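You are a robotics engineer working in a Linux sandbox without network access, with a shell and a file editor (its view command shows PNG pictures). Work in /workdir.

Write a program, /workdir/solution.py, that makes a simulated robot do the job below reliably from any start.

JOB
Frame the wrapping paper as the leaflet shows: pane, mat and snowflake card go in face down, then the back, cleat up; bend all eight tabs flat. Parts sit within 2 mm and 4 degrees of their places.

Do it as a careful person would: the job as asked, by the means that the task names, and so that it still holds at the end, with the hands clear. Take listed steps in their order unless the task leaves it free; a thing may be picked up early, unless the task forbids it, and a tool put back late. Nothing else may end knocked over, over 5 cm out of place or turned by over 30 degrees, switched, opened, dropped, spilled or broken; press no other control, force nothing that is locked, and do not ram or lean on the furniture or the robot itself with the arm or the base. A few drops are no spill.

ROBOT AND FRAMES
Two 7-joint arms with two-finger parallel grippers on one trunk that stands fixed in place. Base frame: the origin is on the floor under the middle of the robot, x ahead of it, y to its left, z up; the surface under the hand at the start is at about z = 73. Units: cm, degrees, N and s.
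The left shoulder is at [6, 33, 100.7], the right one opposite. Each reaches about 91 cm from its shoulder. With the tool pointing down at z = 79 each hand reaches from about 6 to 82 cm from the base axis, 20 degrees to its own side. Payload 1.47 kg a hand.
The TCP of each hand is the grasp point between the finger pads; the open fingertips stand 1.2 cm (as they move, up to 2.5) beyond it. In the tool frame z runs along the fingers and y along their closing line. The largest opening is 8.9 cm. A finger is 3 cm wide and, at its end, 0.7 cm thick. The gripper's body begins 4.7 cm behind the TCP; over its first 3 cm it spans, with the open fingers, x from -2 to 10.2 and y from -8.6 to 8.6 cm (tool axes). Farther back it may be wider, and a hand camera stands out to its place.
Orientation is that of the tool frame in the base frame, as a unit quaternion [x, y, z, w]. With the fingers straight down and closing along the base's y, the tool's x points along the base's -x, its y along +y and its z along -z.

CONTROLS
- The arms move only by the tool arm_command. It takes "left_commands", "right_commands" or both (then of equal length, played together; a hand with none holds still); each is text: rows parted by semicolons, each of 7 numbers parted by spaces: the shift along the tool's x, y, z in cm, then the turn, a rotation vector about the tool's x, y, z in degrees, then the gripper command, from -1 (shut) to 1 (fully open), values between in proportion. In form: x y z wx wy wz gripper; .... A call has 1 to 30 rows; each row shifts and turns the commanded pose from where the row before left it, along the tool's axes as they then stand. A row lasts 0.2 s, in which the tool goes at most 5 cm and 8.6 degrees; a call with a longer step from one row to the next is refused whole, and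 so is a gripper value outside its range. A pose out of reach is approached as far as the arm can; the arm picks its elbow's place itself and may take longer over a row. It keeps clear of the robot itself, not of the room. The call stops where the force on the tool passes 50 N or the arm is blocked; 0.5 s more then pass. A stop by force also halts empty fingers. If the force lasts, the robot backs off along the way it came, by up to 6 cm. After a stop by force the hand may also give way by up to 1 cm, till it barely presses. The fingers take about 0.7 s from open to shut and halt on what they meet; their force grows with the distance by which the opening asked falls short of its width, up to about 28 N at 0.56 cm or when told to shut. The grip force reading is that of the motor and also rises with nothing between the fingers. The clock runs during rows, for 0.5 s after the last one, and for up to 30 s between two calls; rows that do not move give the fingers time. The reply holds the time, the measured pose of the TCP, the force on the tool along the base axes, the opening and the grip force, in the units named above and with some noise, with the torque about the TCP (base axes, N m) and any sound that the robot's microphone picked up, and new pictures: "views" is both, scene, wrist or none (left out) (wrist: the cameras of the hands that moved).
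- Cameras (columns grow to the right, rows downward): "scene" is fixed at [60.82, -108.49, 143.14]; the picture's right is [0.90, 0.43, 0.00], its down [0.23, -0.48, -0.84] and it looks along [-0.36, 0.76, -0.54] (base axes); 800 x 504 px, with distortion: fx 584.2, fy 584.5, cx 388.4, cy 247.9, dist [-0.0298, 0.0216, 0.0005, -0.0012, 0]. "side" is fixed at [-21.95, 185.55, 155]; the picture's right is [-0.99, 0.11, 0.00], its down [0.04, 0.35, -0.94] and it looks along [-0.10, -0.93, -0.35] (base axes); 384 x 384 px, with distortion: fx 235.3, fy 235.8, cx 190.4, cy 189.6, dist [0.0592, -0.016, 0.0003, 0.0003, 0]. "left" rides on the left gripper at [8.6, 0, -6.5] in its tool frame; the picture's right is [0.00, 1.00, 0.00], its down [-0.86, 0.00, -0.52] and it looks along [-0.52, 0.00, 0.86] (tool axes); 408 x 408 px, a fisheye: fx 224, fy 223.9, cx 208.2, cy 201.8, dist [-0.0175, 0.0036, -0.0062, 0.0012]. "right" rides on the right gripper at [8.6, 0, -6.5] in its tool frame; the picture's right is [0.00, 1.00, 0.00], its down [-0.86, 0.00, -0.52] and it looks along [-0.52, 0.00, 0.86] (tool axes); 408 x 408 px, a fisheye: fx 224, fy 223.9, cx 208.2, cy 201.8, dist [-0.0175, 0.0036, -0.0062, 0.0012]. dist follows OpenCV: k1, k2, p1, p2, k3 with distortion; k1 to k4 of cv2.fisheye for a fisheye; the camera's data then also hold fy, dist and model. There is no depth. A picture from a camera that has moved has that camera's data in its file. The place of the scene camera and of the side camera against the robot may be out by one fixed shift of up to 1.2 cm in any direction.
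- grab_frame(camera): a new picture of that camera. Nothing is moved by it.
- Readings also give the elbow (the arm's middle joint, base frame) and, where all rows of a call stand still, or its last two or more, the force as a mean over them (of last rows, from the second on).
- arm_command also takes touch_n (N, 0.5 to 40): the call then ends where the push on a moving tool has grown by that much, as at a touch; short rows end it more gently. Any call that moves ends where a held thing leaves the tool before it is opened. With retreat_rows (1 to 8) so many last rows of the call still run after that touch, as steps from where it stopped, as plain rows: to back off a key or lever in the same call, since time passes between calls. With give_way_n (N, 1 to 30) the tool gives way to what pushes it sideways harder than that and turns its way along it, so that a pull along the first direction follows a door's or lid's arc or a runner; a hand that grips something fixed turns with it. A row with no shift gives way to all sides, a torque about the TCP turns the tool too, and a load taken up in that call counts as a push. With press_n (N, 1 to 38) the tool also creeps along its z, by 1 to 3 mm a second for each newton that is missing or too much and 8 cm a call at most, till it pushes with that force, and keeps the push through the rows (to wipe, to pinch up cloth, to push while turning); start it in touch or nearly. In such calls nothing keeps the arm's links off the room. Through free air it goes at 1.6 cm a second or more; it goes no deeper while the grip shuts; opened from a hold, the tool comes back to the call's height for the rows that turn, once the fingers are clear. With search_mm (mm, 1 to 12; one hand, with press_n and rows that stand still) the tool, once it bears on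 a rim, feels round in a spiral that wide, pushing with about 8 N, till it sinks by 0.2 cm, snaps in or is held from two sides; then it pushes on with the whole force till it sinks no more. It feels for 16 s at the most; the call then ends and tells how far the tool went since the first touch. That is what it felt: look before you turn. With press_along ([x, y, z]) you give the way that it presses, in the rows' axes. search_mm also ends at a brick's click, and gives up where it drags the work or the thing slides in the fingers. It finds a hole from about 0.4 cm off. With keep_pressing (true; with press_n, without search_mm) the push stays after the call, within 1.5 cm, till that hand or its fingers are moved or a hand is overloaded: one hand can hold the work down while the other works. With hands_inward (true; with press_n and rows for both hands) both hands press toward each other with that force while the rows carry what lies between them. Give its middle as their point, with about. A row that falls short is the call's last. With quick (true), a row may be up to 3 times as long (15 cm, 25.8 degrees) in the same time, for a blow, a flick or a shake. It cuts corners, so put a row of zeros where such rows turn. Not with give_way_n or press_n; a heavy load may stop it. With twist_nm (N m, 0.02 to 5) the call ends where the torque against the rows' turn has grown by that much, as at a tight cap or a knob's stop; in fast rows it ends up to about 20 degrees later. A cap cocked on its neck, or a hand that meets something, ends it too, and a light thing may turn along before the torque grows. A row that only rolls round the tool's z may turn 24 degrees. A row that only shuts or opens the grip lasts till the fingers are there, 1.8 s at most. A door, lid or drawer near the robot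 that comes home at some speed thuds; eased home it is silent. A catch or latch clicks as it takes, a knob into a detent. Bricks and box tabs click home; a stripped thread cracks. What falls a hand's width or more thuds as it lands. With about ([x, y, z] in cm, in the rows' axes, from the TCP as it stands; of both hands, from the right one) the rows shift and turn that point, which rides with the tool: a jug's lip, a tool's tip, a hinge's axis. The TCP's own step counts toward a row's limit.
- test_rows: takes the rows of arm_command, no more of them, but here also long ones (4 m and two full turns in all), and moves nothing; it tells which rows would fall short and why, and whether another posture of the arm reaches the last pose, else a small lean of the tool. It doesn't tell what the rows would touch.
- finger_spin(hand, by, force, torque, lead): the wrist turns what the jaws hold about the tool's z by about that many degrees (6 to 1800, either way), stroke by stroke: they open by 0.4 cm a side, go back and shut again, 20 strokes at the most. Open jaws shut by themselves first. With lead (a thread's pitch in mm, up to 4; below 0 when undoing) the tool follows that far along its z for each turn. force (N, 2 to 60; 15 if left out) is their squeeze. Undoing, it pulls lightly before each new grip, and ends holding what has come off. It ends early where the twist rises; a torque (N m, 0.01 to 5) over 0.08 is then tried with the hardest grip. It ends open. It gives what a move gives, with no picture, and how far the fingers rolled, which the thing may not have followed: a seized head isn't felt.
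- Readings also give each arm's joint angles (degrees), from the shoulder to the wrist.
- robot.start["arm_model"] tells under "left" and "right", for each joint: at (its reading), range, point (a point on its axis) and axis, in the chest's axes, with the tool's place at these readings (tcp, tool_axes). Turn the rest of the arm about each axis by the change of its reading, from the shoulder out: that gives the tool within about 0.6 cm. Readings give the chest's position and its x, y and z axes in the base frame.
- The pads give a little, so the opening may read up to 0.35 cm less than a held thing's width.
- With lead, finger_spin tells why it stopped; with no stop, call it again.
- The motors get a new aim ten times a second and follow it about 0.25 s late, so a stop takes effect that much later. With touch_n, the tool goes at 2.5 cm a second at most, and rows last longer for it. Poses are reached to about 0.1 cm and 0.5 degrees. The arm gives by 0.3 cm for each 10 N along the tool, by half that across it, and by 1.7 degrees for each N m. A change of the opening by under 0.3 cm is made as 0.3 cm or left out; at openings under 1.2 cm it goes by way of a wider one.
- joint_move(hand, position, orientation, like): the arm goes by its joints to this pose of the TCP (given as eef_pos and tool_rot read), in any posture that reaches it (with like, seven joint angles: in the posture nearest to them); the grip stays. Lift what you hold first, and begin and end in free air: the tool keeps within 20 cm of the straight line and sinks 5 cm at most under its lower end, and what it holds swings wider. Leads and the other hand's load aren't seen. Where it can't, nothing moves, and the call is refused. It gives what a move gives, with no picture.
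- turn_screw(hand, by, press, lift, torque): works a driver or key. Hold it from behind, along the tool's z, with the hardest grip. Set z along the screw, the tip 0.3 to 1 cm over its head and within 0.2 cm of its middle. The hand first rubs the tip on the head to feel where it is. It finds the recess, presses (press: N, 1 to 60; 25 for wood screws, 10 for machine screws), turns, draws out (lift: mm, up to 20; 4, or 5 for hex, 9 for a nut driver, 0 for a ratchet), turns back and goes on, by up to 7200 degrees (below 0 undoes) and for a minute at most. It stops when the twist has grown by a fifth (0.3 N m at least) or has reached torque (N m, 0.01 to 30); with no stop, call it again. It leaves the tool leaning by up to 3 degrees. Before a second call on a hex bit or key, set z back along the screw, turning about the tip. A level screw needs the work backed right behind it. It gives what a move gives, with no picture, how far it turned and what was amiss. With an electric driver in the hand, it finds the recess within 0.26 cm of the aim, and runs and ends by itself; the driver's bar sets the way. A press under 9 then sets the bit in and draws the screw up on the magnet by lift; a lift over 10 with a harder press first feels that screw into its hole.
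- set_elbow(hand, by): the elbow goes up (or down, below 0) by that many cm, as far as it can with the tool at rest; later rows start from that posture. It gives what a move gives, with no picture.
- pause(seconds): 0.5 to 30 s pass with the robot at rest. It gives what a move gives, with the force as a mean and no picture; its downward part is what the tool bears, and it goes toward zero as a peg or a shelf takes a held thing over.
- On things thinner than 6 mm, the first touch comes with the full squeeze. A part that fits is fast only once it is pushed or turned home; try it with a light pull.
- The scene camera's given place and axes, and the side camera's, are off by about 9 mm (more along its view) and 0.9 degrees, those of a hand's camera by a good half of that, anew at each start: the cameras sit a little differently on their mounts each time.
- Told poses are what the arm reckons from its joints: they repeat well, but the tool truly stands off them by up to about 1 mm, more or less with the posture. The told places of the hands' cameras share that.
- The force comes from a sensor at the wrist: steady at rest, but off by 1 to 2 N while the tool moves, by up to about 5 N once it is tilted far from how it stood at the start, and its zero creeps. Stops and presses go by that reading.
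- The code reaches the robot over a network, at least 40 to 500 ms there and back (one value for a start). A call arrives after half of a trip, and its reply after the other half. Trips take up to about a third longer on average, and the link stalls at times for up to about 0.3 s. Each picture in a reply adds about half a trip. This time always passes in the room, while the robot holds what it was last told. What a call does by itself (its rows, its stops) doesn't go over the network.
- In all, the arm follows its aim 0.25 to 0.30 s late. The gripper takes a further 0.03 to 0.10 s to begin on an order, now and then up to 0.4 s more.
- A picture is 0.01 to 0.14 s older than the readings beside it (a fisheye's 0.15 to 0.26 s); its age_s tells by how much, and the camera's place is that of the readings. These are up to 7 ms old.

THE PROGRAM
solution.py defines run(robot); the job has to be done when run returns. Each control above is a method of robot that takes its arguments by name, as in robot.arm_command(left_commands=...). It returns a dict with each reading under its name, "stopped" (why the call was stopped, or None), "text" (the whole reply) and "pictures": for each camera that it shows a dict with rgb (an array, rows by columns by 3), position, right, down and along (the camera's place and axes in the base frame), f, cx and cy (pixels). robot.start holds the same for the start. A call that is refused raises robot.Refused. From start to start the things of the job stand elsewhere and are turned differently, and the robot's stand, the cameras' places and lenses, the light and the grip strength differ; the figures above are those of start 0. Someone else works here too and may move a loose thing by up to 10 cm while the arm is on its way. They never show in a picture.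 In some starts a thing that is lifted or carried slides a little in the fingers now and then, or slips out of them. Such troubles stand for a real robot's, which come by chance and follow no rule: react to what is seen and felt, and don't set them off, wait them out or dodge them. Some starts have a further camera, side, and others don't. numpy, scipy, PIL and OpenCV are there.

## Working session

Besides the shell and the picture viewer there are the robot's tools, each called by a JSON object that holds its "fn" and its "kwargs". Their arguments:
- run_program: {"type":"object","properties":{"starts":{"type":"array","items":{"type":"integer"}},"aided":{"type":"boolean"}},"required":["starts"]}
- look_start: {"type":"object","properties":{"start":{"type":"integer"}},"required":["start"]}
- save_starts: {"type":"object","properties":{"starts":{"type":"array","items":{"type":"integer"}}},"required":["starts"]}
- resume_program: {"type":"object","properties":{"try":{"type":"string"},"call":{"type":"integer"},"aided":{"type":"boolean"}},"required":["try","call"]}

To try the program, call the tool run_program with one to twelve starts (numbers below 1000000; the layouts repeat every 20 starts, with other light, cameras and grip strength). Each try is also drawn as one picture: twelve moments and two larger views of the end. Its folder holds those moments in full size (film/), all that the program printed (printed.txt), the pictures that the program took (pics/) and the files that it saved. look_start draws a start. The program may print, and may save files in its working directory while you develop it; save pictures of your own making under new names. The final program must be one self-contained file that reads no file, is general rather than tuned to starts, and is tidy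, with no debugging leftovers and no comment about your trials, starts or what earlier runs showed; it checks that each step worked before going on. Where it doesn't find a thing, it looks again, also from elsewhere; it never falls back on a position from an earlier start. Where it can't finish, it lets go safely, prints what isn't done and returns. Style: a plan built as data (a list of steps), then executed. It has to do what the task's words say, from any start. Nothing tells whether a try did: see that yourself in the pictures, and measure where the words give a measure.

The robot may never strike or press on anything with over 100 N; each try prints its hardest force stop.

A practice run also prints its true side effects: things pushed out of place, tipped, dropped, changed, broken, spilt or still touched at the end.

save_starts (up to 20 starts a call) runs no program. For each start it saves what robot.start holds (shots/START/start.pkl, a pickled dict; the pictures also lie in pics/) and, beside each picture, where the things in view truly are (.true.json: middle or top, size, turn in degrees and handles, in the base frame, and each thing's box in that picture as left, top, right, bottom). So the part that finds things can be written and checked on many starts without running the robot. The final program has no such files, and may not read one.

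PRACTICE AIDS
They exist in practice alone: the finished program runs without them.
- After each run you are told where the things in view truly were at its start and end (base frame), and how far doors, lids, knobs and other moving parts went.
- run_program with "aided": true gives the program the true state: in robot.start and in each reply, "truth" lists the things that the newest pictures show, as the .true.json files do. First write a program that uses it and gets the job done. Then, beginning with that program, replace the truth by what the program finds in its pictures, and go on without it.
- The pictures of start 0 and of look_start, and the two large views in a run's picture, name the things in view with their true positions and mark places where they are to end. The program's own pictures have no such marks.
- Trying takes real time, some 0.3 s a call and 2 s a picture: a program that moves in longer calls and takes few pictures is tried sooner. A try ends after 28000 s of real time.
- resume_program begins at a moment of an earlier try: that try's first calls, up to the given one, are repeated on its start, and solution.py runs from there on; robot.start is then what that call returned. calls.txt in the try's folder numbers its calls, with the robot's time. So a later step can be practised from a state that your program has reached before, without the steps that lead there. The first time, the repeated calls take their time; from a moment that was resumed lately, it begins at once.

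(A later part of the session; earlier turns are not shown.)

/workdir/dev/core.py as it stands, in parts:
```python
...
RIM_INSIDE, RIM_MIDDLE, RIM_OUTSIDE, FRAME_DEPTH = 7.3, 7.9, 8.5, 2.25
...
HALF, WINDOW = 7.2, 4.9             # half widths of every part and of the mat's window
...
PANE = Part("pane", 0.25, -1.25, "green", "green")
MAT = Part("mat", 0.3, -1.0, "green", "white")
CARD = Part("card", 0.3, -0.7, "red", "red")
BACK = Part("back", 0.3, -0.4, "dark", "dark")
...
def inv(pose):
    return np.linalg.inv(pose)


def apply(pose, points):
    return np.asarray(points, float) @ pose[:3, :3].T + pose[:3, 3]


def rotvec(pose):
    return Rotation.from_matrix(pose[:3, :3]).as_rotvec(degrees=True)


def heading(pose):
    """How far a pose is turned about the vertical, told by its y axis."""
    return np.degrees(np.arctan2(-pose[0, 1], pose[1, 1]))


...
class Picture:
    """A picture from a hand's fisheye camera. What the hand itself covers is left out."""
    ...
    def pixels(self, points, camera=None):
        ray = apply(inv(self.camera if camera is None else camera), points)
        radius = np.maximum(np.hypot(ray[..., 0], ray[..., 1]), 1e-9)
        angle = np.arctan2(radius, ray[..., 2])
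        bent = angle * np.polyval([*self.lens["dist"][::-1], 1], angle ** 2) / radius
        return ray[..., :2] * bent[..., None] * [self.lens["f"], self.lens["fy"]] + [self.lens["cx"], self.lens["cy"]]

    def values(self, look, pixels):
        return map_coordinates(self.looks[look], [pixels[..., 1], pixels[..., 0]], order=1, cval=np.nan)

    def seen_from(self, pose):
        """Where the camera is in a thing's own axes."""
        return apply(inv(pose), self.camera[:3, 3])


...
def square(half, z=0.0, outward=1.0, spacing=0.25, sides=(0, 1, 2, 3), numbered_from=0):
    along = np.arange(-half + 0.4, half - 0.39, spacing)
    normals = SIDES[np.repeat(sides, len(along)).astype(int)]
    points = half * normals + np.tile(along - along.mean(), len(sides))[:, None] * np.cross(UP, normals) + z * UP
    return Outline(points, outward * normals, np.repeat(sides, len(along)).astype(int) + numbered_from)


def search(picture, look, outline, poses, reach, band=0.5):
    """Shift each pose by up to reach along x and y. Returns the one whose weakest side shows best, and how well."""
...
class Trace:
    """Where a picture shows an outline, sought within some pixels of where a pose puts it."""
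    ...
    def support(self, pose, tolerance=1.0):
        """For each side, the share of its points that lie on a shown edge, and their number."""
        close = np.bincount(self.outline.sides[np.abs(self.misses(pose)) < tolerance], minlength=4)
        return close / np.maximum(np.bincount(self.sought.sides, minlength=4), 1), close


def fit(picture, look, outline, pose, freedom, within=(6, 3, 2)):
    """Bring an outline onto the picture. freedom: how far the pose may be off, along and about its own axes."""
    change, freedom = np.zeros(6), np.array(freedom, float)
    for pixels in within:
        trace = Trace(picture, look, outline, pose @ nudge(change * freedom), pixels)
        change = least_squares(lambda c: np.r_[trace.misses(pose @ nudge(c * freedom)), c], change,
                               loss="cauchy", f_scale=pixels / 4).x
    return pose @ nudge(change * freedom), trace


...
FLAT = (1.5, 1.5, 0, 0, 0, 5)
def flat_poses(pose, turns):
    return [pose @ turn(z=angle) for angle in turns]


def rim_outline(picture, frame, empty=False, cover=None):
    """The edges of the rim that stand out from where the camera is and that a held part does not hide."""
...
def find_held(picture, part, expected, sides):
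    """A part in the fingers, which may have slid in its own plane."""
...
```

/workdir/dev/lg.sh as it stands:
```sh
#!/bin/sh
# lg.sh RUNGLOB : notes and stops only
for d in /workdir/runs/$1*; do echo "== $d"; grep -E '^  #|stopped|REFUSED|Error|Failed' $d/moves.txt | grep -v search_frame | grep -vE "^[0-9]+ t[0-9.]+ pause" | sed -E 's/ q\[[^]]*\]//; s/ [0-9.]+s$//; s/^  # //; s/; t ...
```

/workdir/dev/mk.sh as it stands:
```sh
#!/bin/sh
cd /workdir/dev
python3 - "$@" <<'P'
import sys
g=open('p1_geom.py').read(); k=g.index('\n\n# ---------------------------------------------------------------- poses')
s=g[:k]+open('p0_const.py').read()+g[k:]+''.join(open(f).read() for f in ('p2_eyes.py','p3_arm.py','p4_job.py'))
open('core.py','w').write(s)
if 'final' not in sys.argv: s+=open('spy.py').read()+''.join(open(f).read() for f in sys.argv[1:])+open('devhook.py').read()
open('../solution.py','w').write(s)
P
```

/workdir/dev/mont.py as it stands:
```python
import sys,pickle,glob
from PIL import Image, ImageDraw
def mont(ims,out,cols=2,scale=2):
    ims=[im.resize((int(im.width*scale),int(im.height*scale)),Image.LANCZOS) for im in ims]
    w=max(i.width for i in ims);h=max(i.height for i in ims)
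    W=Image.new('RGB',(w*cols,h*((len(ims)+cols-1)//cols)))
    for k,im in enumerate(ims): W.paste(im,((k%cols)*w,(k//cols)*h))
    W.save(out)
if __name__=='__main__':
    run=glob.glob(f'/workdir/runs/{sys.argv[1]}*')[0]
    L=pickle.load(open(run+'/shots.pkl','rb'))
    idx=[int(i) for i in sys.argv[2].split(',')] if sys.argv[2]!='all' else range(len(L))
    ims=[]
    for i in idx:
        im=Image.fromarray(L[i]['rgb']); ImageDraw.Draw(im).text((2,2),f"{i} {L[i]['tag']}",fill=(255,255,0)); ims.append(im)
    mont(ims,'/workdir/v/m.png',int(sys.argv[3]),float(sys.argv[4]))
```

{"fn": "run_program", "kwargs": {"starts": [23,26,29,35,42,48,51,57], "aided": true}}

```text
start 23: the program ran to its end; ended at 471 s after 281 calls; force stops 0; side effects: none; picture: runs/018_start23/film.png
truly, at the start (base frame, cm): clear pane middle [40.3, 15.0, 81.5], turned -90.0 degrees; green window mat middle [55.3, 15.0, 81.5], turned -90.0 degrees; snowflake paper card middle [57.3, -31.0, 81.5], turned -90.0 degrees; cleated frame back middle [44.6, -29.3, 74.7], turned -152.0 degrees; lower left white frame tab middle [43.8, -0.6, 76.7], turned to 95.0 degrees (shut 0.0, open 100.0); upper left white frame tab middle [51.0, -0.6, 76.7], turned to 95.0 degrees (shut 0.0, open 100.0); lower right white frame tab middle [43.8, -15.4, 76.7], turned to 95.0 degrees (shut 0.0, open 100.0); upper right white frame tab middle [51.0, -15.4, 76.7], turned to 95.0 degrees (shut 0.0, open 100.0); white picture frame middle [47.4, -8.0, 75.0], turned -90.0 degrees; picture project board middle [55.4, -8.0, 75.1], turned -90.0 degrees; picture leaflet middle [72.5, -8.0, 87.2], turned -90.0 degrees; shirt gift box middle [55.2, 41.5, 74.7], turned -90.0 degrees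; folded green t-shirt middle [58.3, 41.6, 74.4], turned -90.0 degrees; peppermint box middle [33.0, 43.0, 74.4], turned -180.0 degrees
truly, at the end (base frame, cm): clear pane middle [48.3, -8.0, 75.0], turned -90.0 degrees; green window mat middle [48.3, -8.0, 75.3], turned -90.0 degrees; snowflake paper card middle [48.3, -8.0, 75.6], turned -90.0 degrees; cleated frame back middle [48.2, -8.1, 76.6], turned -90.0 degrees; peppermint box middle [33.0, 43.0, 74.4], turned -180.0 degrees; lower right white frame tab middle [44.6, -14.9, 76.1], turned to -0.0 degrees (shut 0.0, open 100.0); shirt gift box middle [55.2, 41.5, 74.7], turned -90.0 degrees; near right white frame tab middle [41.4, -11.7, 76.1], turned to -0.0 degrees (shut 0.0, open 100.0); upper right white frame tab middle [51.8, -14.8, 76.1], turned to -0.0 degrees (shut 0.0, open 100.0); folded green t-shirt middle [58.3, 41.6, 74.4], turned -90.0 degrees; far right white frame tab middle [55.0, -11.6, 76.1], turned to 0.7 degrees (shut 0.0, open 100.0); white picture frame middle [48.2, -8.1, 75.0], turned -90.0 degrees; near left white frame tab middle [41.4, -4.5, 76.1], turned to 0.3 degrees (shut 0.0, open 100.0); lower left white frame tab middle [44.6, -1.3, 76.1], turned to -0.0 degrees (shut 0.0, open 100.0)
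truly, parts that move: lower left white frame tab turns from 0 (shut) to 100 (open) degrees: 95 at the start, -0 to 95 on the way, -0 at the end; upper left white frame tab turns from 0 (shut) to 100 (open) degrees: 95 at the start, -0 to 95 on the way, -0 at the end; lower right white frame tab turns from 0 (shut) to 100 (open) degrees: 95 at the start, -0 to 95 on the way, -0 at the end; upper right white frame tab turns from 0 (shut) to 100 (open) degrees: 95 at the start, -0 to 95 on the way, -0 at the end; far right white frame tab turns from 0 (shut) to 100 (open) degrees: 95 at the start, 0.7 to 95 on the way, 0.7 at the end; far left white frame tab turns from 0 (shut) to 100 (open) degrees: 95 at the start, 0.1 to 95 on the way, 0.1 at the end; near right white frame tab turns from 0 (shut) to 100 (open) degrees: 95 at the start, -0 to 95 on the way, -0 at the end; near left white frame tab turns from 0 (shut) to 100 (open) degrees: 95 at the start, 0.3 to 95 on the way, 0.3 at the end

start 26: the program ran to its end; ended at 516 s after 294 calls; force stops 0; side effects: none; picture: runs/018_start26/film.png
truly, at the start (base frame, cm): clear pane middle [35.3, 25.0, 81.5], turned -90.0 degrees; green window mat middle [50.3, 25.0, 81.5], turned -90.0 degrees; snowflake paper card middle [52.3, -21.0, 81.5], turned -90.0 degrees; cleated frame back middle [34.4, -25.4, 74.7], turned -161.0 degrees; upper right white frame tab middle [46.0, -5.4, 76.7], turned to 95.0 degrees (shut 0.0, open 100.0); lower right white frame tab middle [38.8, -5.4, 76.7], turned to 95.0 degrees (shut 0.0, open 100.0); picture leaflet middle [67.5, 2.0, 87.2], turned -90.0 degrees; near right white frame tab middle [35.0, -1.6, 76.7], turned to 95.0 degrees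 (shut 0.0, open 100.0); upper left white frame tab middle [46.0, 9.4, 76.7], turned to 95.0 degrees (shut 0.0, open 100.0); white picture frame middle [42.4, 2.0, 75.0], turned -90.0 degrees; near left white frame tab middle [35.0, 5.6, 76.7], turned to 95.0 degrees (shut 0.0, open 100.0); lower left white frame tab middle [38.8, 9.4, 76.7], turned to 95.0 degrees (shut 0.0, open 100.0); picture project board middle [50.4, 2.0, 75.1], turned -90.0 degrees; folded green t-shirt middle [53.3, 51.6, 74.4], turned -90.0 degrees; red t-shirt middle [91.0, 15.0, 76.6], its own corners (two of the hem, then the upper outer ends) [[83.1, 14.5, 73.5], [90.3, 15.3, 73.5], [95.9, 5.1, 73.5], [85.5, 22.7, 73.5]], the middle of its top edge [99.4, 12.7, 73.9], 20% lying open; shirt gift box middle [50.2, 51.5, 74.7], turned -90.0 degrees
truly, at the end (base frame, cm): clear pane middle [43.5, 2.1, 75.0], turned -90.0 degrees; green window mat middle [43.5, 2.2, 75.3], turned -90.0 degrees; snowflake paper card middle [43.4, 2.1, 75.6], turned -90.0 degrees; cleated frame back middle [43.4, 2.0, 76.6], turned -90.0 degrees; peppermint box middle [28.0, 53.0, 74.4], turned -180.0 degrees; shirt gift box middle [50.2, 51.5, 74.7], turned -90.0 degrees; lower left white frame tab middle [39.8, 8.9, 76.1], turned to -0.0 degrees (shut 0.0, open 100.0); folded green t-shirt middle [53.3, 51.6, 74.4], turned -90.0 degrees; upper left white frame tab middle [47.0, 8.9, 76.1], turned to -0.0 degrees (shut 0.0, open 100.0); near left white frame tab middle [36.6, 5.7, 76.1], turned to -0.0 degrees (shut 0.0, open 100.0); lower right white frame tab middle [39.8, -4.7, 76.1], turned to -0.0 degrees (shut 0.0, open 100.0); upper right white frame tab middle [47.0, -4.7, 76.1], turned to -0.0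 degrees (shut 0.0, open 100.0); far left white frame tab middle [50.2, 5.7, 76.1], turned to 0.2 degrees (shut 0.0, open 100.0); near right white frame tab middle [36.6, -1.5, 76.1], turned to -0.0 degrees (shut 0.0, open 100.0); white picture frame middle [43.4, 2.1, 75.0], turned -90.0 degrees
truly, parts that move: upper right white frame tab turns from 0 (shut) to 100 (open) degrees: 95 at the start, -0 to 95 on the way, -0 at the end; lower right white frame tab turns from 0 (shut) to 100 (open) degrees: 95 at the start, -0 to 95 on the way, -0 at the end; near right white frame tab turns from 0 (shut) to 100 (open) degrees: 95 at the start, -0 to 95 on the way, -0 at the end; upper left white frame tab turns from 0 (shut) to 100 (open) degrees: 95 at the start, -0 to 95 on the way, -0 at the end; near left white frame tab turns from 0 (shut) to 100 (open) degrees: 95 at the start, -0 to 95 on the way, -0 at the end; lower left white frame tab turns from 0 (shut) to 100 (open) degrees: 95 at the start, -0 to 95 on the way, -0 at the end; far right white frame tab turns from 0 (shut) to 100 (open) degrees: 95 at the start, 1 to 95 on the way, 1 at the end; far left white frame tab turns from 0 (shut) to 100 (open) degrees: 95 at the start, 0.2 to 95 on the way, 0.2 at the end

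start 29: the program ran to its end; ended at 274 s after 184 calls; force stops 0; side effects: wf backing is still touched; picture: runs/018_start29/film.png
truly, at the start (base frame, cm): clear pane middle [50.3, 35.0, 81.5], turned -90.0 degrees; green window mat middle [65.3, 35.0, 81.5], turned -90.0 degrees; snowflake paper card middle [67.3, -11.0, 81.5], turned -90.0 degrees; cleated frame back middle [54.9, -12.6, 74.7], turned -83.0 degrees; peppermint box middle [43.0, 63.0, 74.4], turned -180.0 degrees; white picture frame middle [57.4, 12.0, 75.0], turned -90.0 degrees; picture project board middle [65.4, 12.0, 75.1], turned -90.0 degrees; picture leaflet middle [82.5, 12.0, 87.2], turned -90.0 degrees; shirt gift box middle [65.2, 61.5, 74.7], turned -90.0 degrees
truly, at the end (base frame, cm): clear pane middle [57.7, 12.1, 75.0], turned -90.0 degrees; green window mat middle [57.7, 12.1, 75.3], turned -90.0 degrees; snowflake paper card middle [57.7, 12.0, 75.6], turned -90.0 degrees; cleated frame back middle [57.6, 9.6, 80.3], turned -90.0 degrees; white picture frame middle [57.6, 12.1, 75.0], turned -90.0 degrees; lower left white frame tab middle [54.0, 19.5, 76.7], turned to 95.0 degrees (shut 0.0, open 100.0); upper left white frame tab middle [61.2, 19.5, 76.7], turned to 95.0 degrees (shut 0.0, open 100.0); picture project board middle [65.4, 12.0, 75.1], turned -90.0 degrees; picture leaflet middle [82.5, 12.0, 87.2], turned -90.0 degrees; flameless candle middle [71.8, 12.2, 43.2], turned -90.0 degrees; peppermint box middle [43.0, 63.0, 74.4], turned -180.0 degrees
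truly, parts that move: upper right white frame tab turns from 0 (shut) to 100 (open) degrees: 95 at the start, 95 to 95 on the way, 95 at the end; near right white frame tab turns from 0 (shut) to 100 (open) degrees: 95 at the start, 95 to 95 on the way, 95 at the end; lower right white frame tab turns from 0 (shut) to 100 (open) degrees: 95 at the start, 95 to 95 on the way, 95 at the end; far right white frame tab turns from 0 (shut) to 100 (open) degrees: 95 at the start, 95 to 95 on the way, 95 at the end; far left white frame tab turns from 0 (shut) to 100 (open) degrees: 95 at the start, 95 to 95 on the way, 95 at the end; upper left white frame tab turns from 0 (shut) to 100 (open) degrees: 95 at the start, 95 to 95 on the way, 95 at the end; lower left white frame tab turns from 0 (shut) to 100 (open) degrees: 95 at the start, 95 to 95 on the way, 95 at the end; near left white frame tab turns from 0 (shut) to 100 (open) degrees: 95 at the start, 95 to 95 on the way, 95 at the end
 File "solution.py", line 626, in lay_back
    self.measure_held(arm, arm.picture(), BACK, (1, 0, 2) if arm is self.right else (3, 0, 2))
    ~~~~~~~~~~~~~~~~~^^^^^^^^^^^^^^^^^^^^^^^^^^^^^^^^^^^^^^^^^^^^^^^^^^^^^^^^^^^^^^^^^^^^^^^^^
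  File "solution.py", line 548, in measure_held
    raise Failed(f"the {part.name} is not seen in the fingers")
<run_path>.Failed: the back is not seen in the fingers

start 35: the program ran to its end; ended at 290 s after 167 calls; force stops 0; side effects: wf backing is still touched; picture: runs/018_start35/film.png
truly, at the start (base frame, cm): clear pane middle [50.3, 15.0, 81.5], turned -90.0 degrees; green window mat middle [65.3, 15.0, 81.5], turned -90.0 degrees; snowflake paper card middle [67.3, -31.0, 81.5], turned -90.0 degrees; cleated frame back middle [53.6, -27.7, 74.7], turned -96.0 degrees; white picture frame middle [57.4, -8.0, 75.0], turned -90.0 degrees; peppermint box middle [43.0, 43.0, 74.4], turned -180.0 degrees; picture project board middle [65.4, -8.0, 75.1], turned -90.0 degrees; picture leaflet middle [82.5, -8.0, 87.2], turned -90.0 degrees
truly, at the end (base frame, cm): clear pane middle [57.7, -7.9, 75.0], turned -90.0 degrees; green window mat middle [57.7, -7.8, 75.3], turned -90.0 degrees; snowflake paper card middle [57.7, -8.0, 75.6], turned -90.0 degrees; cleated frame back middle [57.7, -10.4, 80.4], turned -90.0 degrees; white picture frame middle [57.6, -7.9, 75.0], turned -90.0 degrees; upper left white frame tab middle [61.2, -0.5, 76.7], turned to 95.0 degrees (shut 0.0, open 100.0); lower left white frame tab middle [54.0, -0.5, 76.7], turned to 95.0 degrees (shut 0.0, open 100.0); picture project board middle [65.4, -8.0, 75.1], turned -90.0 degrees; picture leaflet middle [82.5, -8.0, 87.2], turned -90.0 degrees; peppermint box middle [43.0, 43.0, 74.4], turned -180.0 degrees; shirt gift box middle [65.2, 41.5, 74.7], turned -90.0 degrees; folded green t-shirt middle [68.3, 41.6, 74.4], turned -90.0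 degrees
truly, parts that move: lower right white frame tab turns from 0 (shut) to 100 (open) degrees: 95 at the start, 95 to 95 on the way, 95 at the end; upper right white frame tab turns from 0 (shut) to 100 (open) degrees: 95 at the start, 95 to 95 on the way, 95 at the end; near right white frame tab turns from 0 (shut) to 100 (open) degrees: 95 at the start, 95 to 95 on the way, 95 at the end; far right white frame tab turns from 0 (shut) to 100 (open) degrees: 95 at the start, 95 to 95 on the way, 95 at the end; far left white frame tab turns from 0 (shut) to 100 (open) degrees: 95 at the start, 95 to 95 on the way, 95 at the end; upper left white frame tab turns from 0 (shut) to 100 (open) degrees: 95 at the start, 95 to 95 on the way, 95 at the end; lower left white frame tab turns from 0 (shut) to 100 (open) degrees: 95 at the start, 95 to 95 on the way, 95 at the end; near left white frame tab turns from 0 (shut) to 100 (open) degrees: 95 at the start, 95 to 95 on the way, 95 at the end
 File "solution.py", line 626, in lay_back
    self.measure_held(arm, arm.picture(), BACK, (1, 0, 2) if arm is self.right else (3, 0, 2))
    ~~~~~~~~~~~~~~~~~^^^^^^^^^^^^^^^^^^^^^^^^^^^^^^^^^^^^^^^^^^^^^^^^^^^^^^^^^^^^^^^^^^^^^^^^^
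  File "solution.py", line 548, in measure_held
    raise Failed(f"the {part.name} is not seen in the fingers")
<run_path>.Failed: the back is not seen in the fingers

start 42: the program ran to its end; ended at 464 s after 297 calls; force stops 0; side effects: none; picture: runs/018_start42/film.png
truly, at the start (base frame, cm): clear pane middle [45.3, 15.0, 81.5], turned -90.0 degrees; green window mat middle [60.3, 15.0, 81.5], turned -90.0 degrees; snowflake paper card middle [62.3, -31.0, 81.5], turned -90.0 degrees; cleated frame back middle [42.2, -36.0, 74.7], turned -170.0 degrees; lower left white frame tab middle [48.8, -0.6, 76.7], turned to 95.0 degrees (shut 0.0, open 100.0); white picture frame middle [52.4, -8.0, 75.0], turned -90.0 degrees; picture project board middle [60.4, -8.0, 75.1], turned -90.0 degrees; picture leaflet middle [77.5, -8.0, 87.2], turned -90.0 degrees
truly, at the end (base frame, cm): clear pane middle [53.2, -7.8, 75.0], turned -89.0 degrees; green window mat middle [53.2, -7.9, 75.3], turned -89.0 degrees; snowflake paper card middle [53.2, -8.0, 75.6], turned -90.0 degrees; cleated frame back middle [53.1, -8.0, 76.6], turned -90.0 degrees; peppermint box middle [38.0, 43.0, 74.4], turned -180.0 degrees; lower right white frame tab middle [49.6, -14.8, 76.1], turned to -0.0 degrees (shut 0.0, open 100.0); near right white frame tab middle [46.4, -11.6, 76.1], turned to -0.0 degrees (shut 0.0, open 100.0); shirt gift box middle [60.2, 41.5, 74.7], turned -90.0 degrees; upper right white frame tab middle [56.8, -14.7, 76.1], turned to -0.0 degrees (shut 0.0, open 100.0); folded green t-shirt middle [63.3, 41.6, 74.4], turned -90.0 degrees; near left white frame tab middle [46.3, -4.4, 76.1], turned to 0.1 degrees (shut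 0.0, open 100.0); white picture frame middle [53.2, -7.9, 75.0], turned -89.0 degrees; far right white frame tab middle [60.0, -11.5, 76.1], turned to -0.0 degrees (shut 0.0, open 100.0)
truly, parts that move: lower left white frame tab turns from 0 (shut) to 100 (open) degrees: 95 at the start, -0 to 95 on the way, -0 at the end; lower right white frame tab turns from 0 (shut) to 100 (open) degrees: 95 at the start, -0 to 95 on the way, -0 at the end; upper left white frame tab turns from 0 (shut) to 100 (open) degrees: 95 at the start, -0 to 95 on the way, -0 at the end; upper right white frame tab turns from 0 (shut) to 100 (open) degrees: 95 at the start, -0 to 95 on the way, -0 at the end; far left white frame tab turns from 0 (shut) to 100 (open) degrees: 95 at the start, 0 to 95 on the way, 0 at the end; far right white frame tab turns from 0 (shut) to 100 (open) degrees: 95 at the start, 0 to 95 on the way, -0 at the end; near left white frame tab turns from 0 (shut) to 100 (open) degrees: 95 at the start, 0.1 to 95 on the way, 0.1 at the end; near right white frame tab turns from 0 (shut) to 100 (open) degrees: 95 at the start, -0 to 95 on the way, -0 at the end

start 48: the program ran to its end; ended at 270 s after 174 calls; force stops 0; side effects: wf backing is still touched; picture: runs/018_start48/film.png
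truly, at the start (base frame, cm): clear pane middle [50.3, 30.0, 81.5], turned -90.0 degrees; green window mat middle [65.3, 30.0, 81.5], turned -90.0 degrees; snowflake paper card middle [67.3, -16.0, 81.5], turned -90.0 degrees; cleated frame back middle [47.1, -18.3, 74.7], turned 91.0 degrees; white picture frame middle [57.4, 7.0, 75.0], turned -90.0 degrees; peppermint box middle [43.0, 58.0, 74.4], turned -180.0 degrees; picture project board middle [65.4, 7.0, 75.1], turned -90.0 degrees
truly, at the end (base frame, cm): clear pane middle [57.6, 7.1, 75.0], turned -90.0 degrees; green window mat middle [57.7, 7.0, 75.3], turned -90.0 degrees; snowflake paper card middle [57.6, 6.9, 75.6], turned -90.0 degrees; cleated frame back middle [57.5, 4.5, 80.3], turned 90.0 degrees; white picture frame middle [57.6, 7.0, 75.0], turned -90.0 degrees; lower left white frame tab middle [54.0, 14.4, 76.7], turned to 95.0 degrees (shut 0.0, open 100.0); upper left white frame tab middle [61.2, 14.4, 76.7], turned to 95.0 degrees (shut 0.0, open 100.0); picture project board middle [65.4, 7.0, 75.1], turned -90.0 degrees; picture leaflet middle [82.5, 7.0, 87.2], turned -90.0 degrees; peppermint box middle [43.0, 58.0, 74.4], turned -180.0 degrees
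truly, parts that move: upper right white frame tab turns from 0 (shut) to 100 (open) degrees: 95 at the start, 95 to 95 on the way, 95 at the end; near right white frame tab turns from 0 (shut) to 100 (open) degrees: 95 at the start, 95 to 95 on the way, 95 at the end; lower right white frame tab turns from 0 (shut) to 100 (open) degrees: 95 at the start, 95 to 95 on the way, 95 at the end; far left white frame tab turns from 0 (shut) to 100 (open) degrees: 95 at the start, 95 to 95 on the way, 95 at the end; far right white frame tab turns from 0 (shut) to 100 (open) degrees: 95 at the start, 95 to 95 on the way, 95 at the end; upper left white frame tab turns from 0 (shut) to 100 (open) degrees: 95 at the start, 95 to 95 on the way, 95 at the end; near left white frame tab turns from 0 (shut) to 100 (open) degrees: 95 at the start, 95 to 95 on the way, 95 at the end; lower left white frame tab turns from 0 (shut) to 100 (open) degrees: 95 at the start, 95 to 95 on the way, 95 at the end
 File "solution.py", line 626, in lay_back
    self.measure_held(arm, arm.picture(), BACK, (1, 0, 2) if arm is self.right else (3, 0, 2))
    ~~~~~~~~~~~~~~~~~^^^^^^^^^^^^^^^^^^^^^^^^^^^^^^^^^^^^^^^^^^^^^^^^^^^^^^^^^^^^^^^^^^^^^^^^^
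  File "solution.py", line 548, in measure_held
    raise Failed(f"the {part.name} is not seen in the fingers")
<run_path>.Failed: the back is not seen in the fingers

start 51: the program ran to its end; ended at 338 s after 167 calls; force stops 0; side effects: wf backing is still touched; picture: runs/018_start51/film.png
truly, at the start (base frame, cm): clear pane middle [55.3, 30.0, 81.5], turned -90.0 degrees; green window mat middle [70.3, 30.0, 81.5], turned -90.0 degrees; snowflake paper card middle [72.3, -16.0, 81.5], turned -90.0 degrees; cleated frame back middle [59.7, -23.8, 74.7], turned 163.0 degrees; peppermint box middle [48.0, 58.0, 74.4], turned -180.0 degrees; white picture frame middle [62.4, 7.0, 75.0], turned -90.0 degrees
truly, at the end (base frame, cm): clear pane middle [62.7, 7.1, 75.0], turned -90.0 degrees; green window mat middle [62.7, 7.0, 75.3], turned -90.0 degrees; snowflake paper card middle [62.6, 7.0, 75.6], turned -90.0 degrees; cleated frame back middle [62.7, 4.6, 80.3], turned -90.0 degrees; white picture frame middle [62.6, 7.1, 75.0], turned -90.0 degrees; picture project board middle [70.4, 7.0, 75.1], turned -90.0 degrees; upper left white frame tab middle [66.2, 14.5, 76.7], turned to 95.0 degrees (shut 0.0, open 100.0); lower left white frame tab middle [59.0, 14.5, 76.7], turned to 95.0 degrees (shut 0.0, open 100.0); picture leaflet middle [87.5, 7.0, 87.2], turned -90.0 degrees; peppermint box middle [48.0, 58.0, 74.4], turned -180.0 degrees; flameless candle middle [76.8, 7.2, 43.2], turned -90.0 degrees
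truly, parts that move: upper right white frame tab turns from 0 (shut) to 100 (open) degrees: 95 at the start, 95 to 95 on the way, 95 at the end; near right white frame tab turns from 0 (shut) to 100 (open) degrees: 95 at the start, 95 to 95 on the way, 95 at the end; lower right white frame tab turns from 0 (shut) to 100 (open) degrees: 95 at the start, 95 to 95 on the way, 95 at the end; upper left white frame tab turns from 0 (shut) to 100 (open) degrees: 95 at the start, 95 to 95 on the way, 95 at the end; far right white frame tab turns from 0 (shut) to 100 (open) degrees: 95 at the start, 95 to 95 on the way, 95 at the end; far left white frame tab turns from 0 (shut) to 100 (open) degrees: 95 at the start, 95 to 95 on the way, 95 at the end; near left white frame tab turns from 0 (shut) to 100 (open) degrees: 95 at the start, 95 to 95 on the way, 95 at the end; lower left white frame tab turns from 0 (shut) to 100 (open) degrees: 95 at the start, 95 to 95 on the way, 95 at the end
 File "solution.py", line 626, in lay_back
    self.measure_held(arm, arm.picture(), BACK, (1, 0, 2) if arm is self.right else (3, 0, 2))
    ~~~~~~~~~~~~~~~~~^^^^^^^^^^^^^^^^^^^^^^^^^^^^^^^^^^^^^^^^^^^^^^^^^^^^^^^^^^^^^^^^^^^^^^^^^
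  File "solution.py", line 548, in measure_held
    raise Failed(f"the {part.name} is not seen in the fingers")
<run_path>.Failed: the back is not seen in the fingers

start 57: the program ran to its end; ended at 462 s after 282 calls; force stops 0; side effects: none; picture: runs/018_start57/film.png
truly, at the start (base frame, cm): clear pane middle [50.3, 20.0, 81.5], turned -90.0 degrees; green window mat middle [65.3, 20.0, 81.5], turned -90.0 degrees; snowflake paper card middle [67.3, -26.0, 81.5], turned -90.0 degrees; cleated frame back middle [45.5, -22.5, 74.7], turned -175.0 degrees; white picture frame middle [57.4, -3.0, 75.0], turned -90.0 degrees; picture project board middle [65.4, -3.0, 75.1], turned -90.0 degrees; peppermint box middle [43.0, 48.0, 74.4], turned -180.0 degrees
truly, at the end (base frame, cm): clear pane middle [58.1, -2.8, 75.0], turned -90.0 degrees; green window mat middle [58.2, -2.8, 75.3], turned -90.0 degrees; snowflake paper card middle [58.2, -2.9, 75.6], turned -90.0 degrees; cleated frame back middle [58.1, -2.9, 76.6], turned -90.0 degrees; peppermint box middle [43.0, 48.0, 74.4], turned -180.0 degrees; lower right white frame tab middle [54.5, -9.7, 76.1], turned to -0.0 degrees (shut 0.0, open 100.0); near right white frame tab middle [51.3, -6.6, 76.1], turned to -0.0 degrees (shut 0.0, open 100.0); shirt gift box middle [65.2, 46.5, 74.7], turned -90.0 degrees
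truly, parts that move: upper right white frame tab turns from 0 (shut) to 100 (open) degrees: 95 at the start, -0 to 95 on the way, -0 at the end; lower right white frame tab turns from 0 (shut) to 100 (open) degrees: 95 at the start, -0 to 95 on the way, -0 at the end; far right white frame tab turns from 0 (shut) to 100 (open) degrees: 95 at the start, 1 to 95 on the way, 1 at the end; upper left white frame tab turns from 0 (shut) to 100 (open) degrees: 95 at the start, -0 to 95 on the way, -0 at the end; far left white frame tab turns from 0 (shut) to 100 (open) degrees: 95 at the start, -0 to 95 on the way, -0 at the end; lower left white frame tab turns from 0 (shut) to 100 (open) degrees: 95 at the start, -0 to 95 on the way, -0 at the end; near right white frame tab turns from 0 (shut) to 100 (open) degrees: 95 at the start, -0 to 95 on the way, -0 at the end; near left white frame tab turns from 0 (shut) to 100 (open) degrees: 95 at the start, 0 to 95 on the way, 0 at the end
```

```bash
cd /workdir/dev
cat > t8.py <<'P'
import pickle,glob,sys
from core import *
from PIL import Image,ImageDraw
from mont import mont
PARTS={p.name:p for p in (PANE,MAT,CARD,BACK)}
def pic(p):
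    P=Picture(p,np.zeros(6),p['read'][p['cam']+'_gripper_width']); P.camera=p['calls'][0][4]; return P
if __name__=='__main__':
  ims=[]
  for run in sorted(glob.glob('../runs/01[78]*')):
    for i,p in enumerate(pickle.load(open(run+'/shots.pkl','rb'))):
        for fn,a,k,r,cam in p.get('calls',[]):
            if fn=='find_held' and a[0]=='back':
                picture=pic(p); part=BACK; expected,sides=a[1:]
                marks = square(HALF, part.thickness / 2, spacing=1.2, sides=sides)
                marks = marks[~np.isnan(picture.values(part.back, picture.pixels(apply(expected, marks.points))))]
                pose, score = search(picture, part.back, marks, flat_poses(expected, range(-15, 16, 3)), (2, 2), 0.4)
                s=(inv(expected)@pose)
                pose, trace = fit(picture, part.back, square(HALF, part.thickness / 2, sides=sides), pose,(1, 1, 0.05, 0.5, 0.5, 5))
                e=inv(expected)@pose
                print(run[-7:],i,r is not None,round(score,2),s[:2,3].round(1),round(heading(s)),e[:3,3].round(2),rotvec(e).round(1),*[v.round(2) for v in trace.support(pose)])
                if r is None and len(ims)<4:
                    im=Image.fromarray(p['rgb']).resize((816,816),Image.LANCZOS); d=ImageDraw.Draw(im)
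                    for u in trace.pixels*2+.5: d.ellipse([*(u-1.5),*(u+1.5)],fill=(0,255,0))
                    for u in picture.pixels(apply(pose,trace.sought.points))*2+.5: d.ellipse([*(u-1),*(u+1)],fill=(255,255,0))
                    ims.append(im.crop((100,100,730,600)))
  mont(ims,'../v/m.png',2,1)
P
python3 t8.py
```

```text
start21 29 True 0.77 [0. 0.] -3 [ 0.07 -0.02  0.07] [ 0.  0. -0.] [1.   0.98 1.   0.  ] [28 54 28  0]
start21 30 True 0.75 [0. 0.] -3 [ 0.03 -0.01  0.03] [0.1 0.  0.1] [1.   0.98 1.   0.  ] [28 54 29  0]
start22 29 True 0.66 [-0.  0.] 0 [-0.05  0.03  0.17] [0.1 0.  0. ] [1.   0.96 1.   0.  ] [26 53 25  0]
start22 30 False 0.71 [0. 0.] 0 [ 0.06 -0.   -0.06] [0.1 0.  0.3] [1.   0.93 1.   0.  ] [26 51 25  0]
start25 30 True 0.78 [-0. -0.] 0 [0.17 0.19 0.11] [ 0.3 -0.   0.2] [1.   0.95 1.   0.  ] [28 52 28  0]
start25 31 True 0.79 [ 0. -0.] 0 [ 0.01 -0.04 -0.03] [-0.   0.  -0.2] [1.   0.95 1.   0.  ] [28 52 27  0]
start23 29 True 0.76 [0. 0.] 0 [-0.01 -0.01  0.05] [-0.2 -0.  -0. ] [1.   0.95 1.   0.  ] [26 52 26  0]
start23 30 True 0.77 [0. 0.] 0 [ 0.04 -0.    0.01] [-0.2 -0.   0.3] [1.   0.95 1.   0.  ] [26 52 26  0]
start23 31 True 0.77 [-0.  0.] 0 [-0.03 -0.   -0.01] [ 0.   0.  -0.2] [1.   0.95 1.   0.  ] [26 52 26  0]
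start26 33 True 0.76 [ 0. -0.] 0 [ 0.15 -0.02  0.03] [ 0.1  0.  -0. ] [1.   0.96 1.   0.  ] [27 53 27  0]
start26 34 True 0.76 [-0. -0.] 0 [-0.03  0.    0.01] [0.1 0.  0.1] [1. 1. 1. 0.] [27 55 27  0]
start29 32 True 0.76 [0. 0.] 0 [0.09 0.01 0.01] [ 0.2 -0.  -0. ] [1.   0.95 1.   0.  ] [27 52 26  0]
start29 33 False 0.76 [0.  0.4] 0 [-0.08  0.36 -0.04] [ 0.1 -0.  -0.3] [1.   0.29 1.   0.  ] [28 16 28  0]
start35 29 False 0.73 [0.  0.4] 0 [0.12 0.47 0.06] [-0.2 -0.   0.1] [1.   0.24 1.   0.  ] [28 13 27  0]
start42 32 True 0.79 [0. 0.] 0 [ 0.14 -0.08  0.02] [-0.2  0.   0.3] [1.   0.98 1.   0.  ] [29 54 29  0]
start42 33 True 0.72 [-0.  0.] 3 [-0.09  0.03  0.01] [ 0.1  0.  -0.4] [1.   0.96 1.   0.  ] [29 53 29  0]
start42 34 True 0.78 [-0.  0.] 0 [-0.02 -0.02 -0.06] [-0.2  0.   0.3] [1.   0.96 1.   0.  ] [29 53 29  0]
start42 35 True 0.78 [0. 0.] 0 [-0.01 -0.    0.01] [ 0.3  0.  -0.2] [1.   0.98 1.   0.  ] [29 54 29  0]
start48 29 True 0.79 [-0. -0.] 0 [0.04 0.   0.  ] [ 0.1  0.  -0.4] [1.   0.98 1.   0.  ] [29 54 29  0]
start48 30 True 0.78 [ 0. -0.] 0 [ 0.04 -0.1   0.02] [0.1 0.  0.3] [1.   0.98 1.   0.  ] [29 54 29  0]
start48 31 False 0.78 [-0.   0.4] 0 [-0.05  0.47 -0.01] [ 0.1 -0.  -0.3] [1.   0.25 1.   0.  ] [30 14 31  0]
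start51 29 False 0.79 [-0.   0.4] 0 [0.15 0.48 0.05] [-0.1  0.   0. ] [1.   0.33 1.   0.  ] [28 18 28  0]
start57 30 True 0.72 [-0.   0.4] 0 [-0.02  0.18 -0.08] [ 0.2 -0.  -0.2] [1.   0.96 1.   0.  ] [28 53 29  0]
start57 31 True 0.71 [ 0. -0.] -3 [ 0.03 -0.05  0.11] [ 0.2  0.  -0. ] [1.   0.98 1.   0.  ] [28 54 29  0]
```

View /workdir/v/m.png

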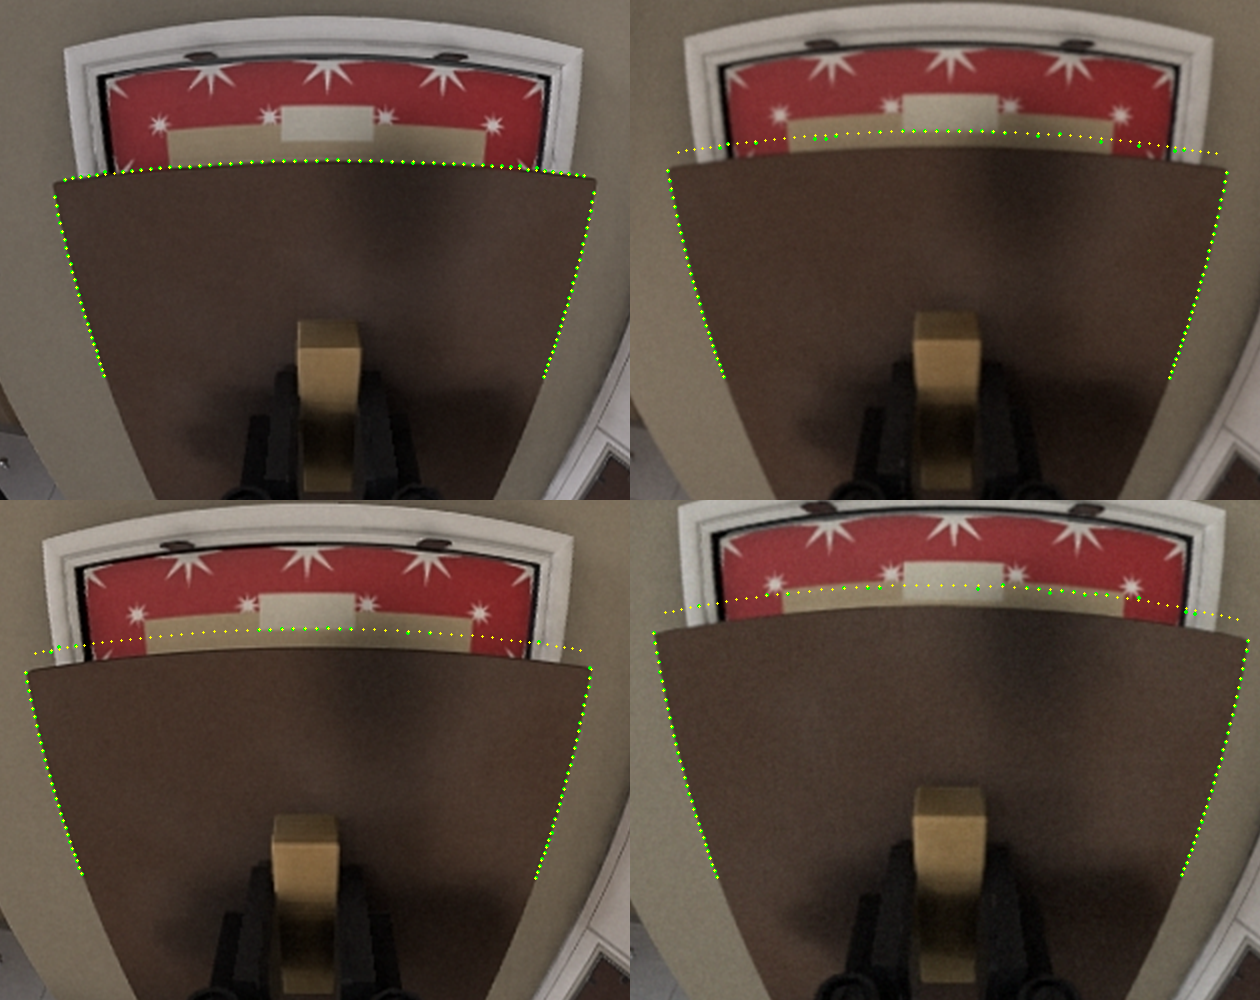

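```bash
cd /workdir/dev; python3 - <<'P'
s=open('p2_eyes.py').read()
s=s.replace('''def fit(picture, look, outline, pose, freedom, within=(6, 3, 2)):''','''def fit(picture, look, outline, pose, freedom):''')
s=s.replace('''    for pixels in within:
''','''    nearest = np.linalg.norm(outline.points - picture.seen_from(pose), axis=1).min()
    for pixels in (max(6, 0.55 * picture.lens["f"] / nearest), 5, 3, 2):
''')
open('p2_eyes.py','w').write(s)
P
./mk.sh
cat > t9.py <<'P'
from t8 import *
import core
for run in sorted(glob.glob('../runs/01[578]*')):
    out=[]
    for i,p in enumerate(pickle.load(open(run+'/shots.pkl','rb'))):
        for fn,a,k,r,cam in p.get('calls',[]):
            if fn=='find_held':
                n=find_held(pic(p),PARTS[a[0]],*a[1:])
                e=None if n is None else inv(a[1])@n
                if e is None or np.linalg.norm(e[:2,3])>.25 or abs(heading(e))>.7: out.append(f"{a[0]}{i} "+('NONE' if e is None else f"{e[:2,3].round(2).tolist()} {heading(e):.1f}"))
            if fn in('fit_frame','search_frame','find_back') and r is None: out.append(f'[{fn}{i} None]')
            if fn=='find_standing' and r is None: out.append(f'[st {a[0]}{i} None]')
    print(run[-11:],'; '.join(out))
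P
python3 t9.py
```

```text
015_start20 [st mat16 None]; mat19 [0.54, -0.03] -0.8; [st card23 None]
015_start31 [st card21 None]; [fit_frame25 None]
017_start21 [st card21 None]; card24 [0.28, 0.04] -0.2
017_start22 [st card21 None]
017_start23 [st card23 None]
017_start24 
017_start25 [st card22 None]; back30 [0.17, 0.19] 0.2
017_start26 pane14 [-0.02, 0.02] 0.8
018_start23 [st card21 None]
018_start26 [st card23 None]; [fit_frame26 None]
018_start29 mat20 [-0.24, 0.11] -0.3; [st card23 None]; card26 [0.53, 0.02] 0.1; [fit_frame27 None]
018_start35 mat18 [0.54, -0.06] 0.5; [st card21 None]; card24 [-0.21, -0.17] 0.3; [fit_frame25 None]
018_start42 mat21 [0.32, 0.06] 0.2; [st card24 None]
018_start48 [st card21 None]; [fit_frame25 None]
018_start51 [st card21 None]
018_start57 [st card22 None]
```

```bash
cd /workdir/dev; cat > t10.py <<'P'
from t8 import *
ims=[]
for run,idx in (('018_start29',(23,24,27)),('018_start35',(21,25,26))):
    L=pickle.load(open(f'../runs/{run}/shots.pkl','rb'))
    for i in idx:
        p=L[i]; im=Image.fromarray(p['rgb']).resize((510,510),Image.LANCZOS); d=ImageDraw.Draw(im); d.text((2,2),f"{run} {i} {p['tag']}",fill=(255,255,0))
        for fn,a,k,r,cam in p.get('calls',[]):
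            if fn=='fit_frame':
                P=pic(p); fr,tr=fit(P,'white',rim_outline(P,a[0],cover=k.get('cover')),a[0],FLAT); print(run,i,tr.support(fr))
                for u in P.pixels(apply(fr,tr.sought.points))*1.25: d.ellipse([*(u-1),*(u+1)],fill=(255,255,0))
        ims.append(im)
mont(ims,'../v/m.png',3,1)
P
python3 t10.py
```

```text
018_start29 27 (array([1.        , 0.56923077, 0.        , 1.        ]), array([65, 37,  0, 12]))
018_start35 25 (array([1.      , 0.390625, 0.      , 1.      ]), array([65, 25,  0, 12]))
018_start35 26 (array([1., 1., 1., 1.]), array([65, 65, 65, 65]))
```

View /workdir/v/m.png

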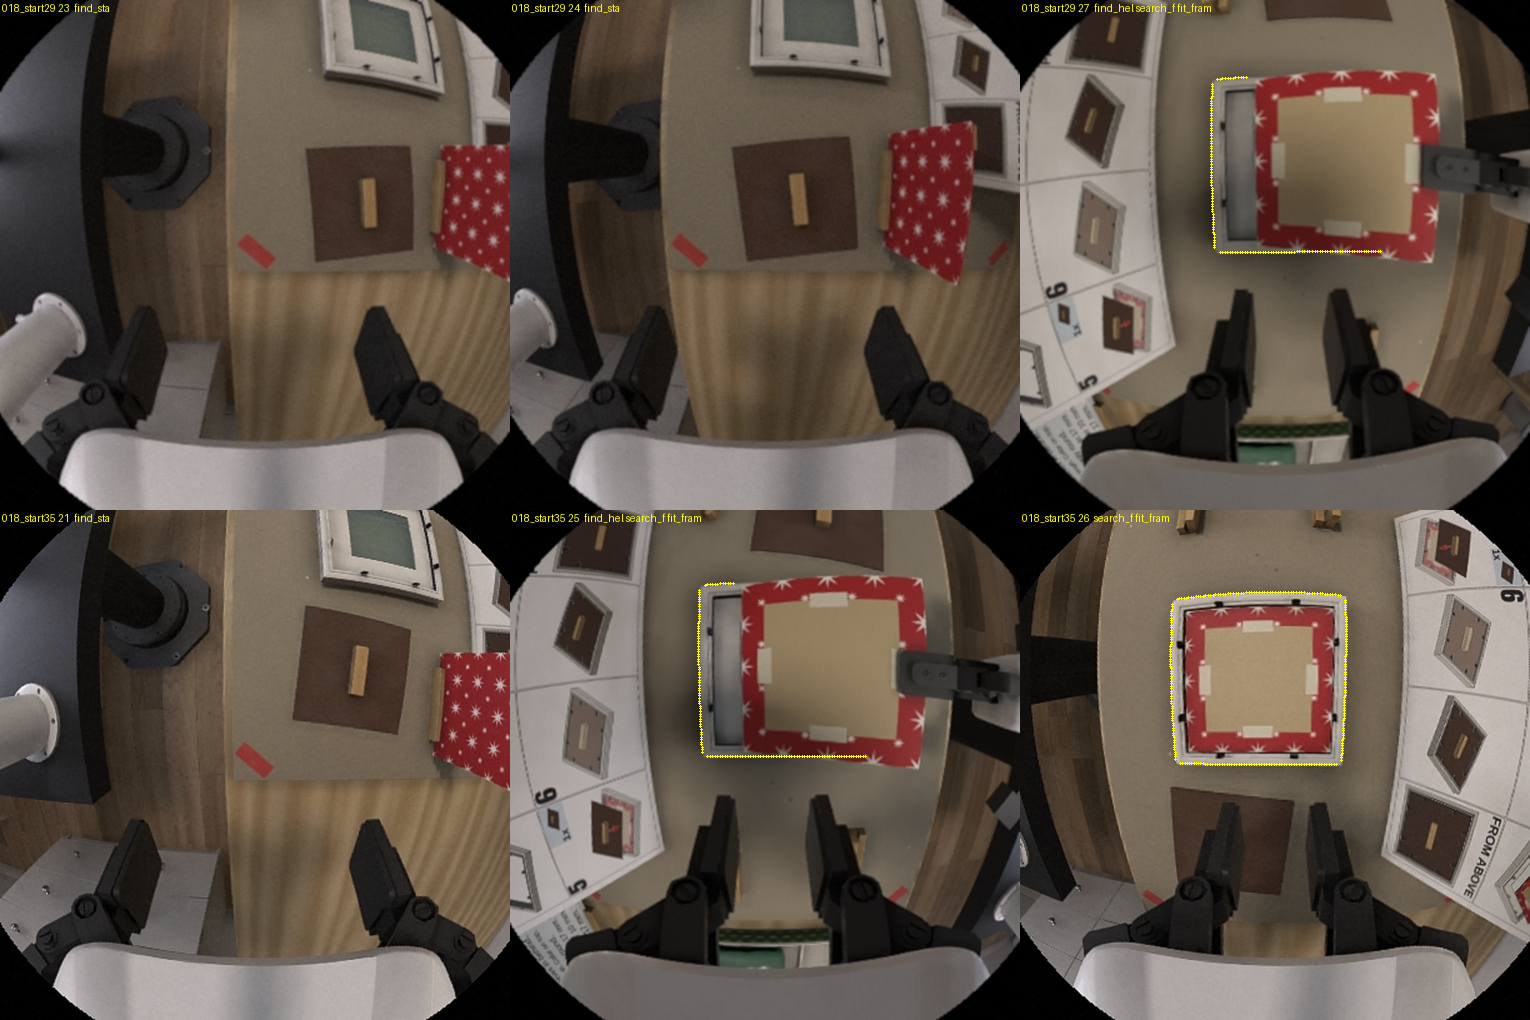

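```bash
cd /workdir/dev; cat > t11.py <<'P'
from t8 import *
L=pickle.load(open('../runs/018_start29/shots.pkl','rb')); p=L[27]; P=pic(p)
for fn,a,k,r,cam in p['calls']:
    if fn=='fit_frame':
        frame,cover=a[0],k['cover']; print(P.seen_from(frame),(inv(frame)@cover).round(2))
        outline=square(RIM_OUTSIDE,sides=(1,))[::8]
        eye, points = P.seen_from(cover), apply(inv(cover) @ frame, outline.points)
        crossing = eye + (points - eye) * (eye[2] / (eye[2] - points[:, 2]))[:, None]
        print(np.c_[outline.points,crossing].round(2))
        print(np.bincount(rim_outline(P,frame,cover=cover).sides))
P
python3 t11.py
```

```text
[ 2.36228728  0.92379181 25.97197553] [[ 0.92 -0.06  0.38 -2.53]
 [ 0.05  1.    0.03 -0.68]
 [-0.38 -0.01  0.93  4.93]
 [ 0.    0.    0.    1.  ]]
[[ 8.    8.5   0.   11.84  8.51  0.  ]
 [ 6.    8.5   0.    9.56  8.37  0.  ]
 [ 4.    8.5   0.    7.44  8.24  0.  ]
 [ 2.    8.5   0.    5.45  8.11  0.  ]
 [-0.    8.5   0.    3.57  8.    0.  ]
 [-2.    8.5   0.    1.82  7.89  0.  ]
 [-4.    8.5   0.    0.16  7.79  0.  ]
 [-6.    8.5   0.   -1.41  7.69  0.  ]
 [-8.    8.5   0.   -2.88  7.6   0.  ]]
[65 65  0 12]
```

```bash
cd /workdir/dev; ./lg.sh 018_start29 | grep -A3 "find_held card"; ./lg.sh 018_start35 | grep -A3 "find_held card"; cat > t12.py <<'P'
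from t8 import *
ims=[]
for run,i in (('018_start29',27),('018_start35',25)):
    L=pickle.load(open(f'../runs/{run}/shots.pkl','rb')); p=L[i]; P=pic(p)
    fn,a,k,r,cam=p['calls'][0]
    im=Image.fromarray(p['rgb']).resize((408*4,408*4),Image.LANCZOS); d=ImageDraw.Draw(im)
    o=square(HALF,.15,sides=a[2]); tr=Trace(P,'red',o,r,2); print(tr.support(r))
    for pose,c in ((a[1],(0,255,255)),(r,(255,255,0))):
        for u in P.pixels(apply(pose,o.points))*4+1.5: d.ellipse([*(u-1.5),*(u+1.5)],fill=c)
    ims.append(im.crop((600,180,1380,880)))
mont(ims,'../v/m.png',2,1)
P
python3 t12.py
```

```text
find_held card [55.44, 12.19, 82.34] h0.14 true [55.5, 12.0, 82.4] y-90.0 t22
fit_frame frame [57.67, 12.21, 76.24] h-0.03 true [57.6, 12.1, 75.0] y-90.0 t0
find_held card [55.11, 12.17, 81.17] h0.24 true [55.1, 12.0, 81.3] y-90.0 t22
fit_frame frame NONE
find_held card [55.04, 12.25, 81.25] h-0.25 true [55.0, 12.1, 81.4] y-90.0 t21
fit_frame frame [57.68, 12.22, 76.24] h-0.04 true [57.6, 12.1, 75.0] y-90.0 t0
fit_frame frame [57.59, 12.21, 76.24] h0.14 true [57.6, 12.1, 75.0] y-90.0 t0
find_back back [54.85, -12.48, 74.14] h6.94 true [54.9, -12.6, 74.7] y-83.0 t0
find_held card [54.57, -8.04, 82.21] h0.67 true [54.7, -8.1, 82.4] y-89.0 t22
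fit_frame frame [57.56, -7.85, 76.16] h0.08 true [57.6, -7.9, 75.0] y-90.0 t0
find_held card [55.01, -7.89, 81.2] h0.30 true [55.1, -7.9, 81.4] y-90.0 t22
fit_frame frame NONE
fit_frame frame [57.59, -7.88, 76.16] h0.16 true [57.6, -7.9, 75.0] y-90.0 t0
find_back back [53.58, -27.58, 74.06] h174.26 true [53.6, -27.7, 74.7] y-96.0 t0
(array([0.83636364, 0.83636364, 0.        , 0.83636364]), array([46, 46,  0, 46]))
(array([0.81818182, 0.87272727, 0.        , 0.83636364]), array([45, 48,  0, 46]))
```

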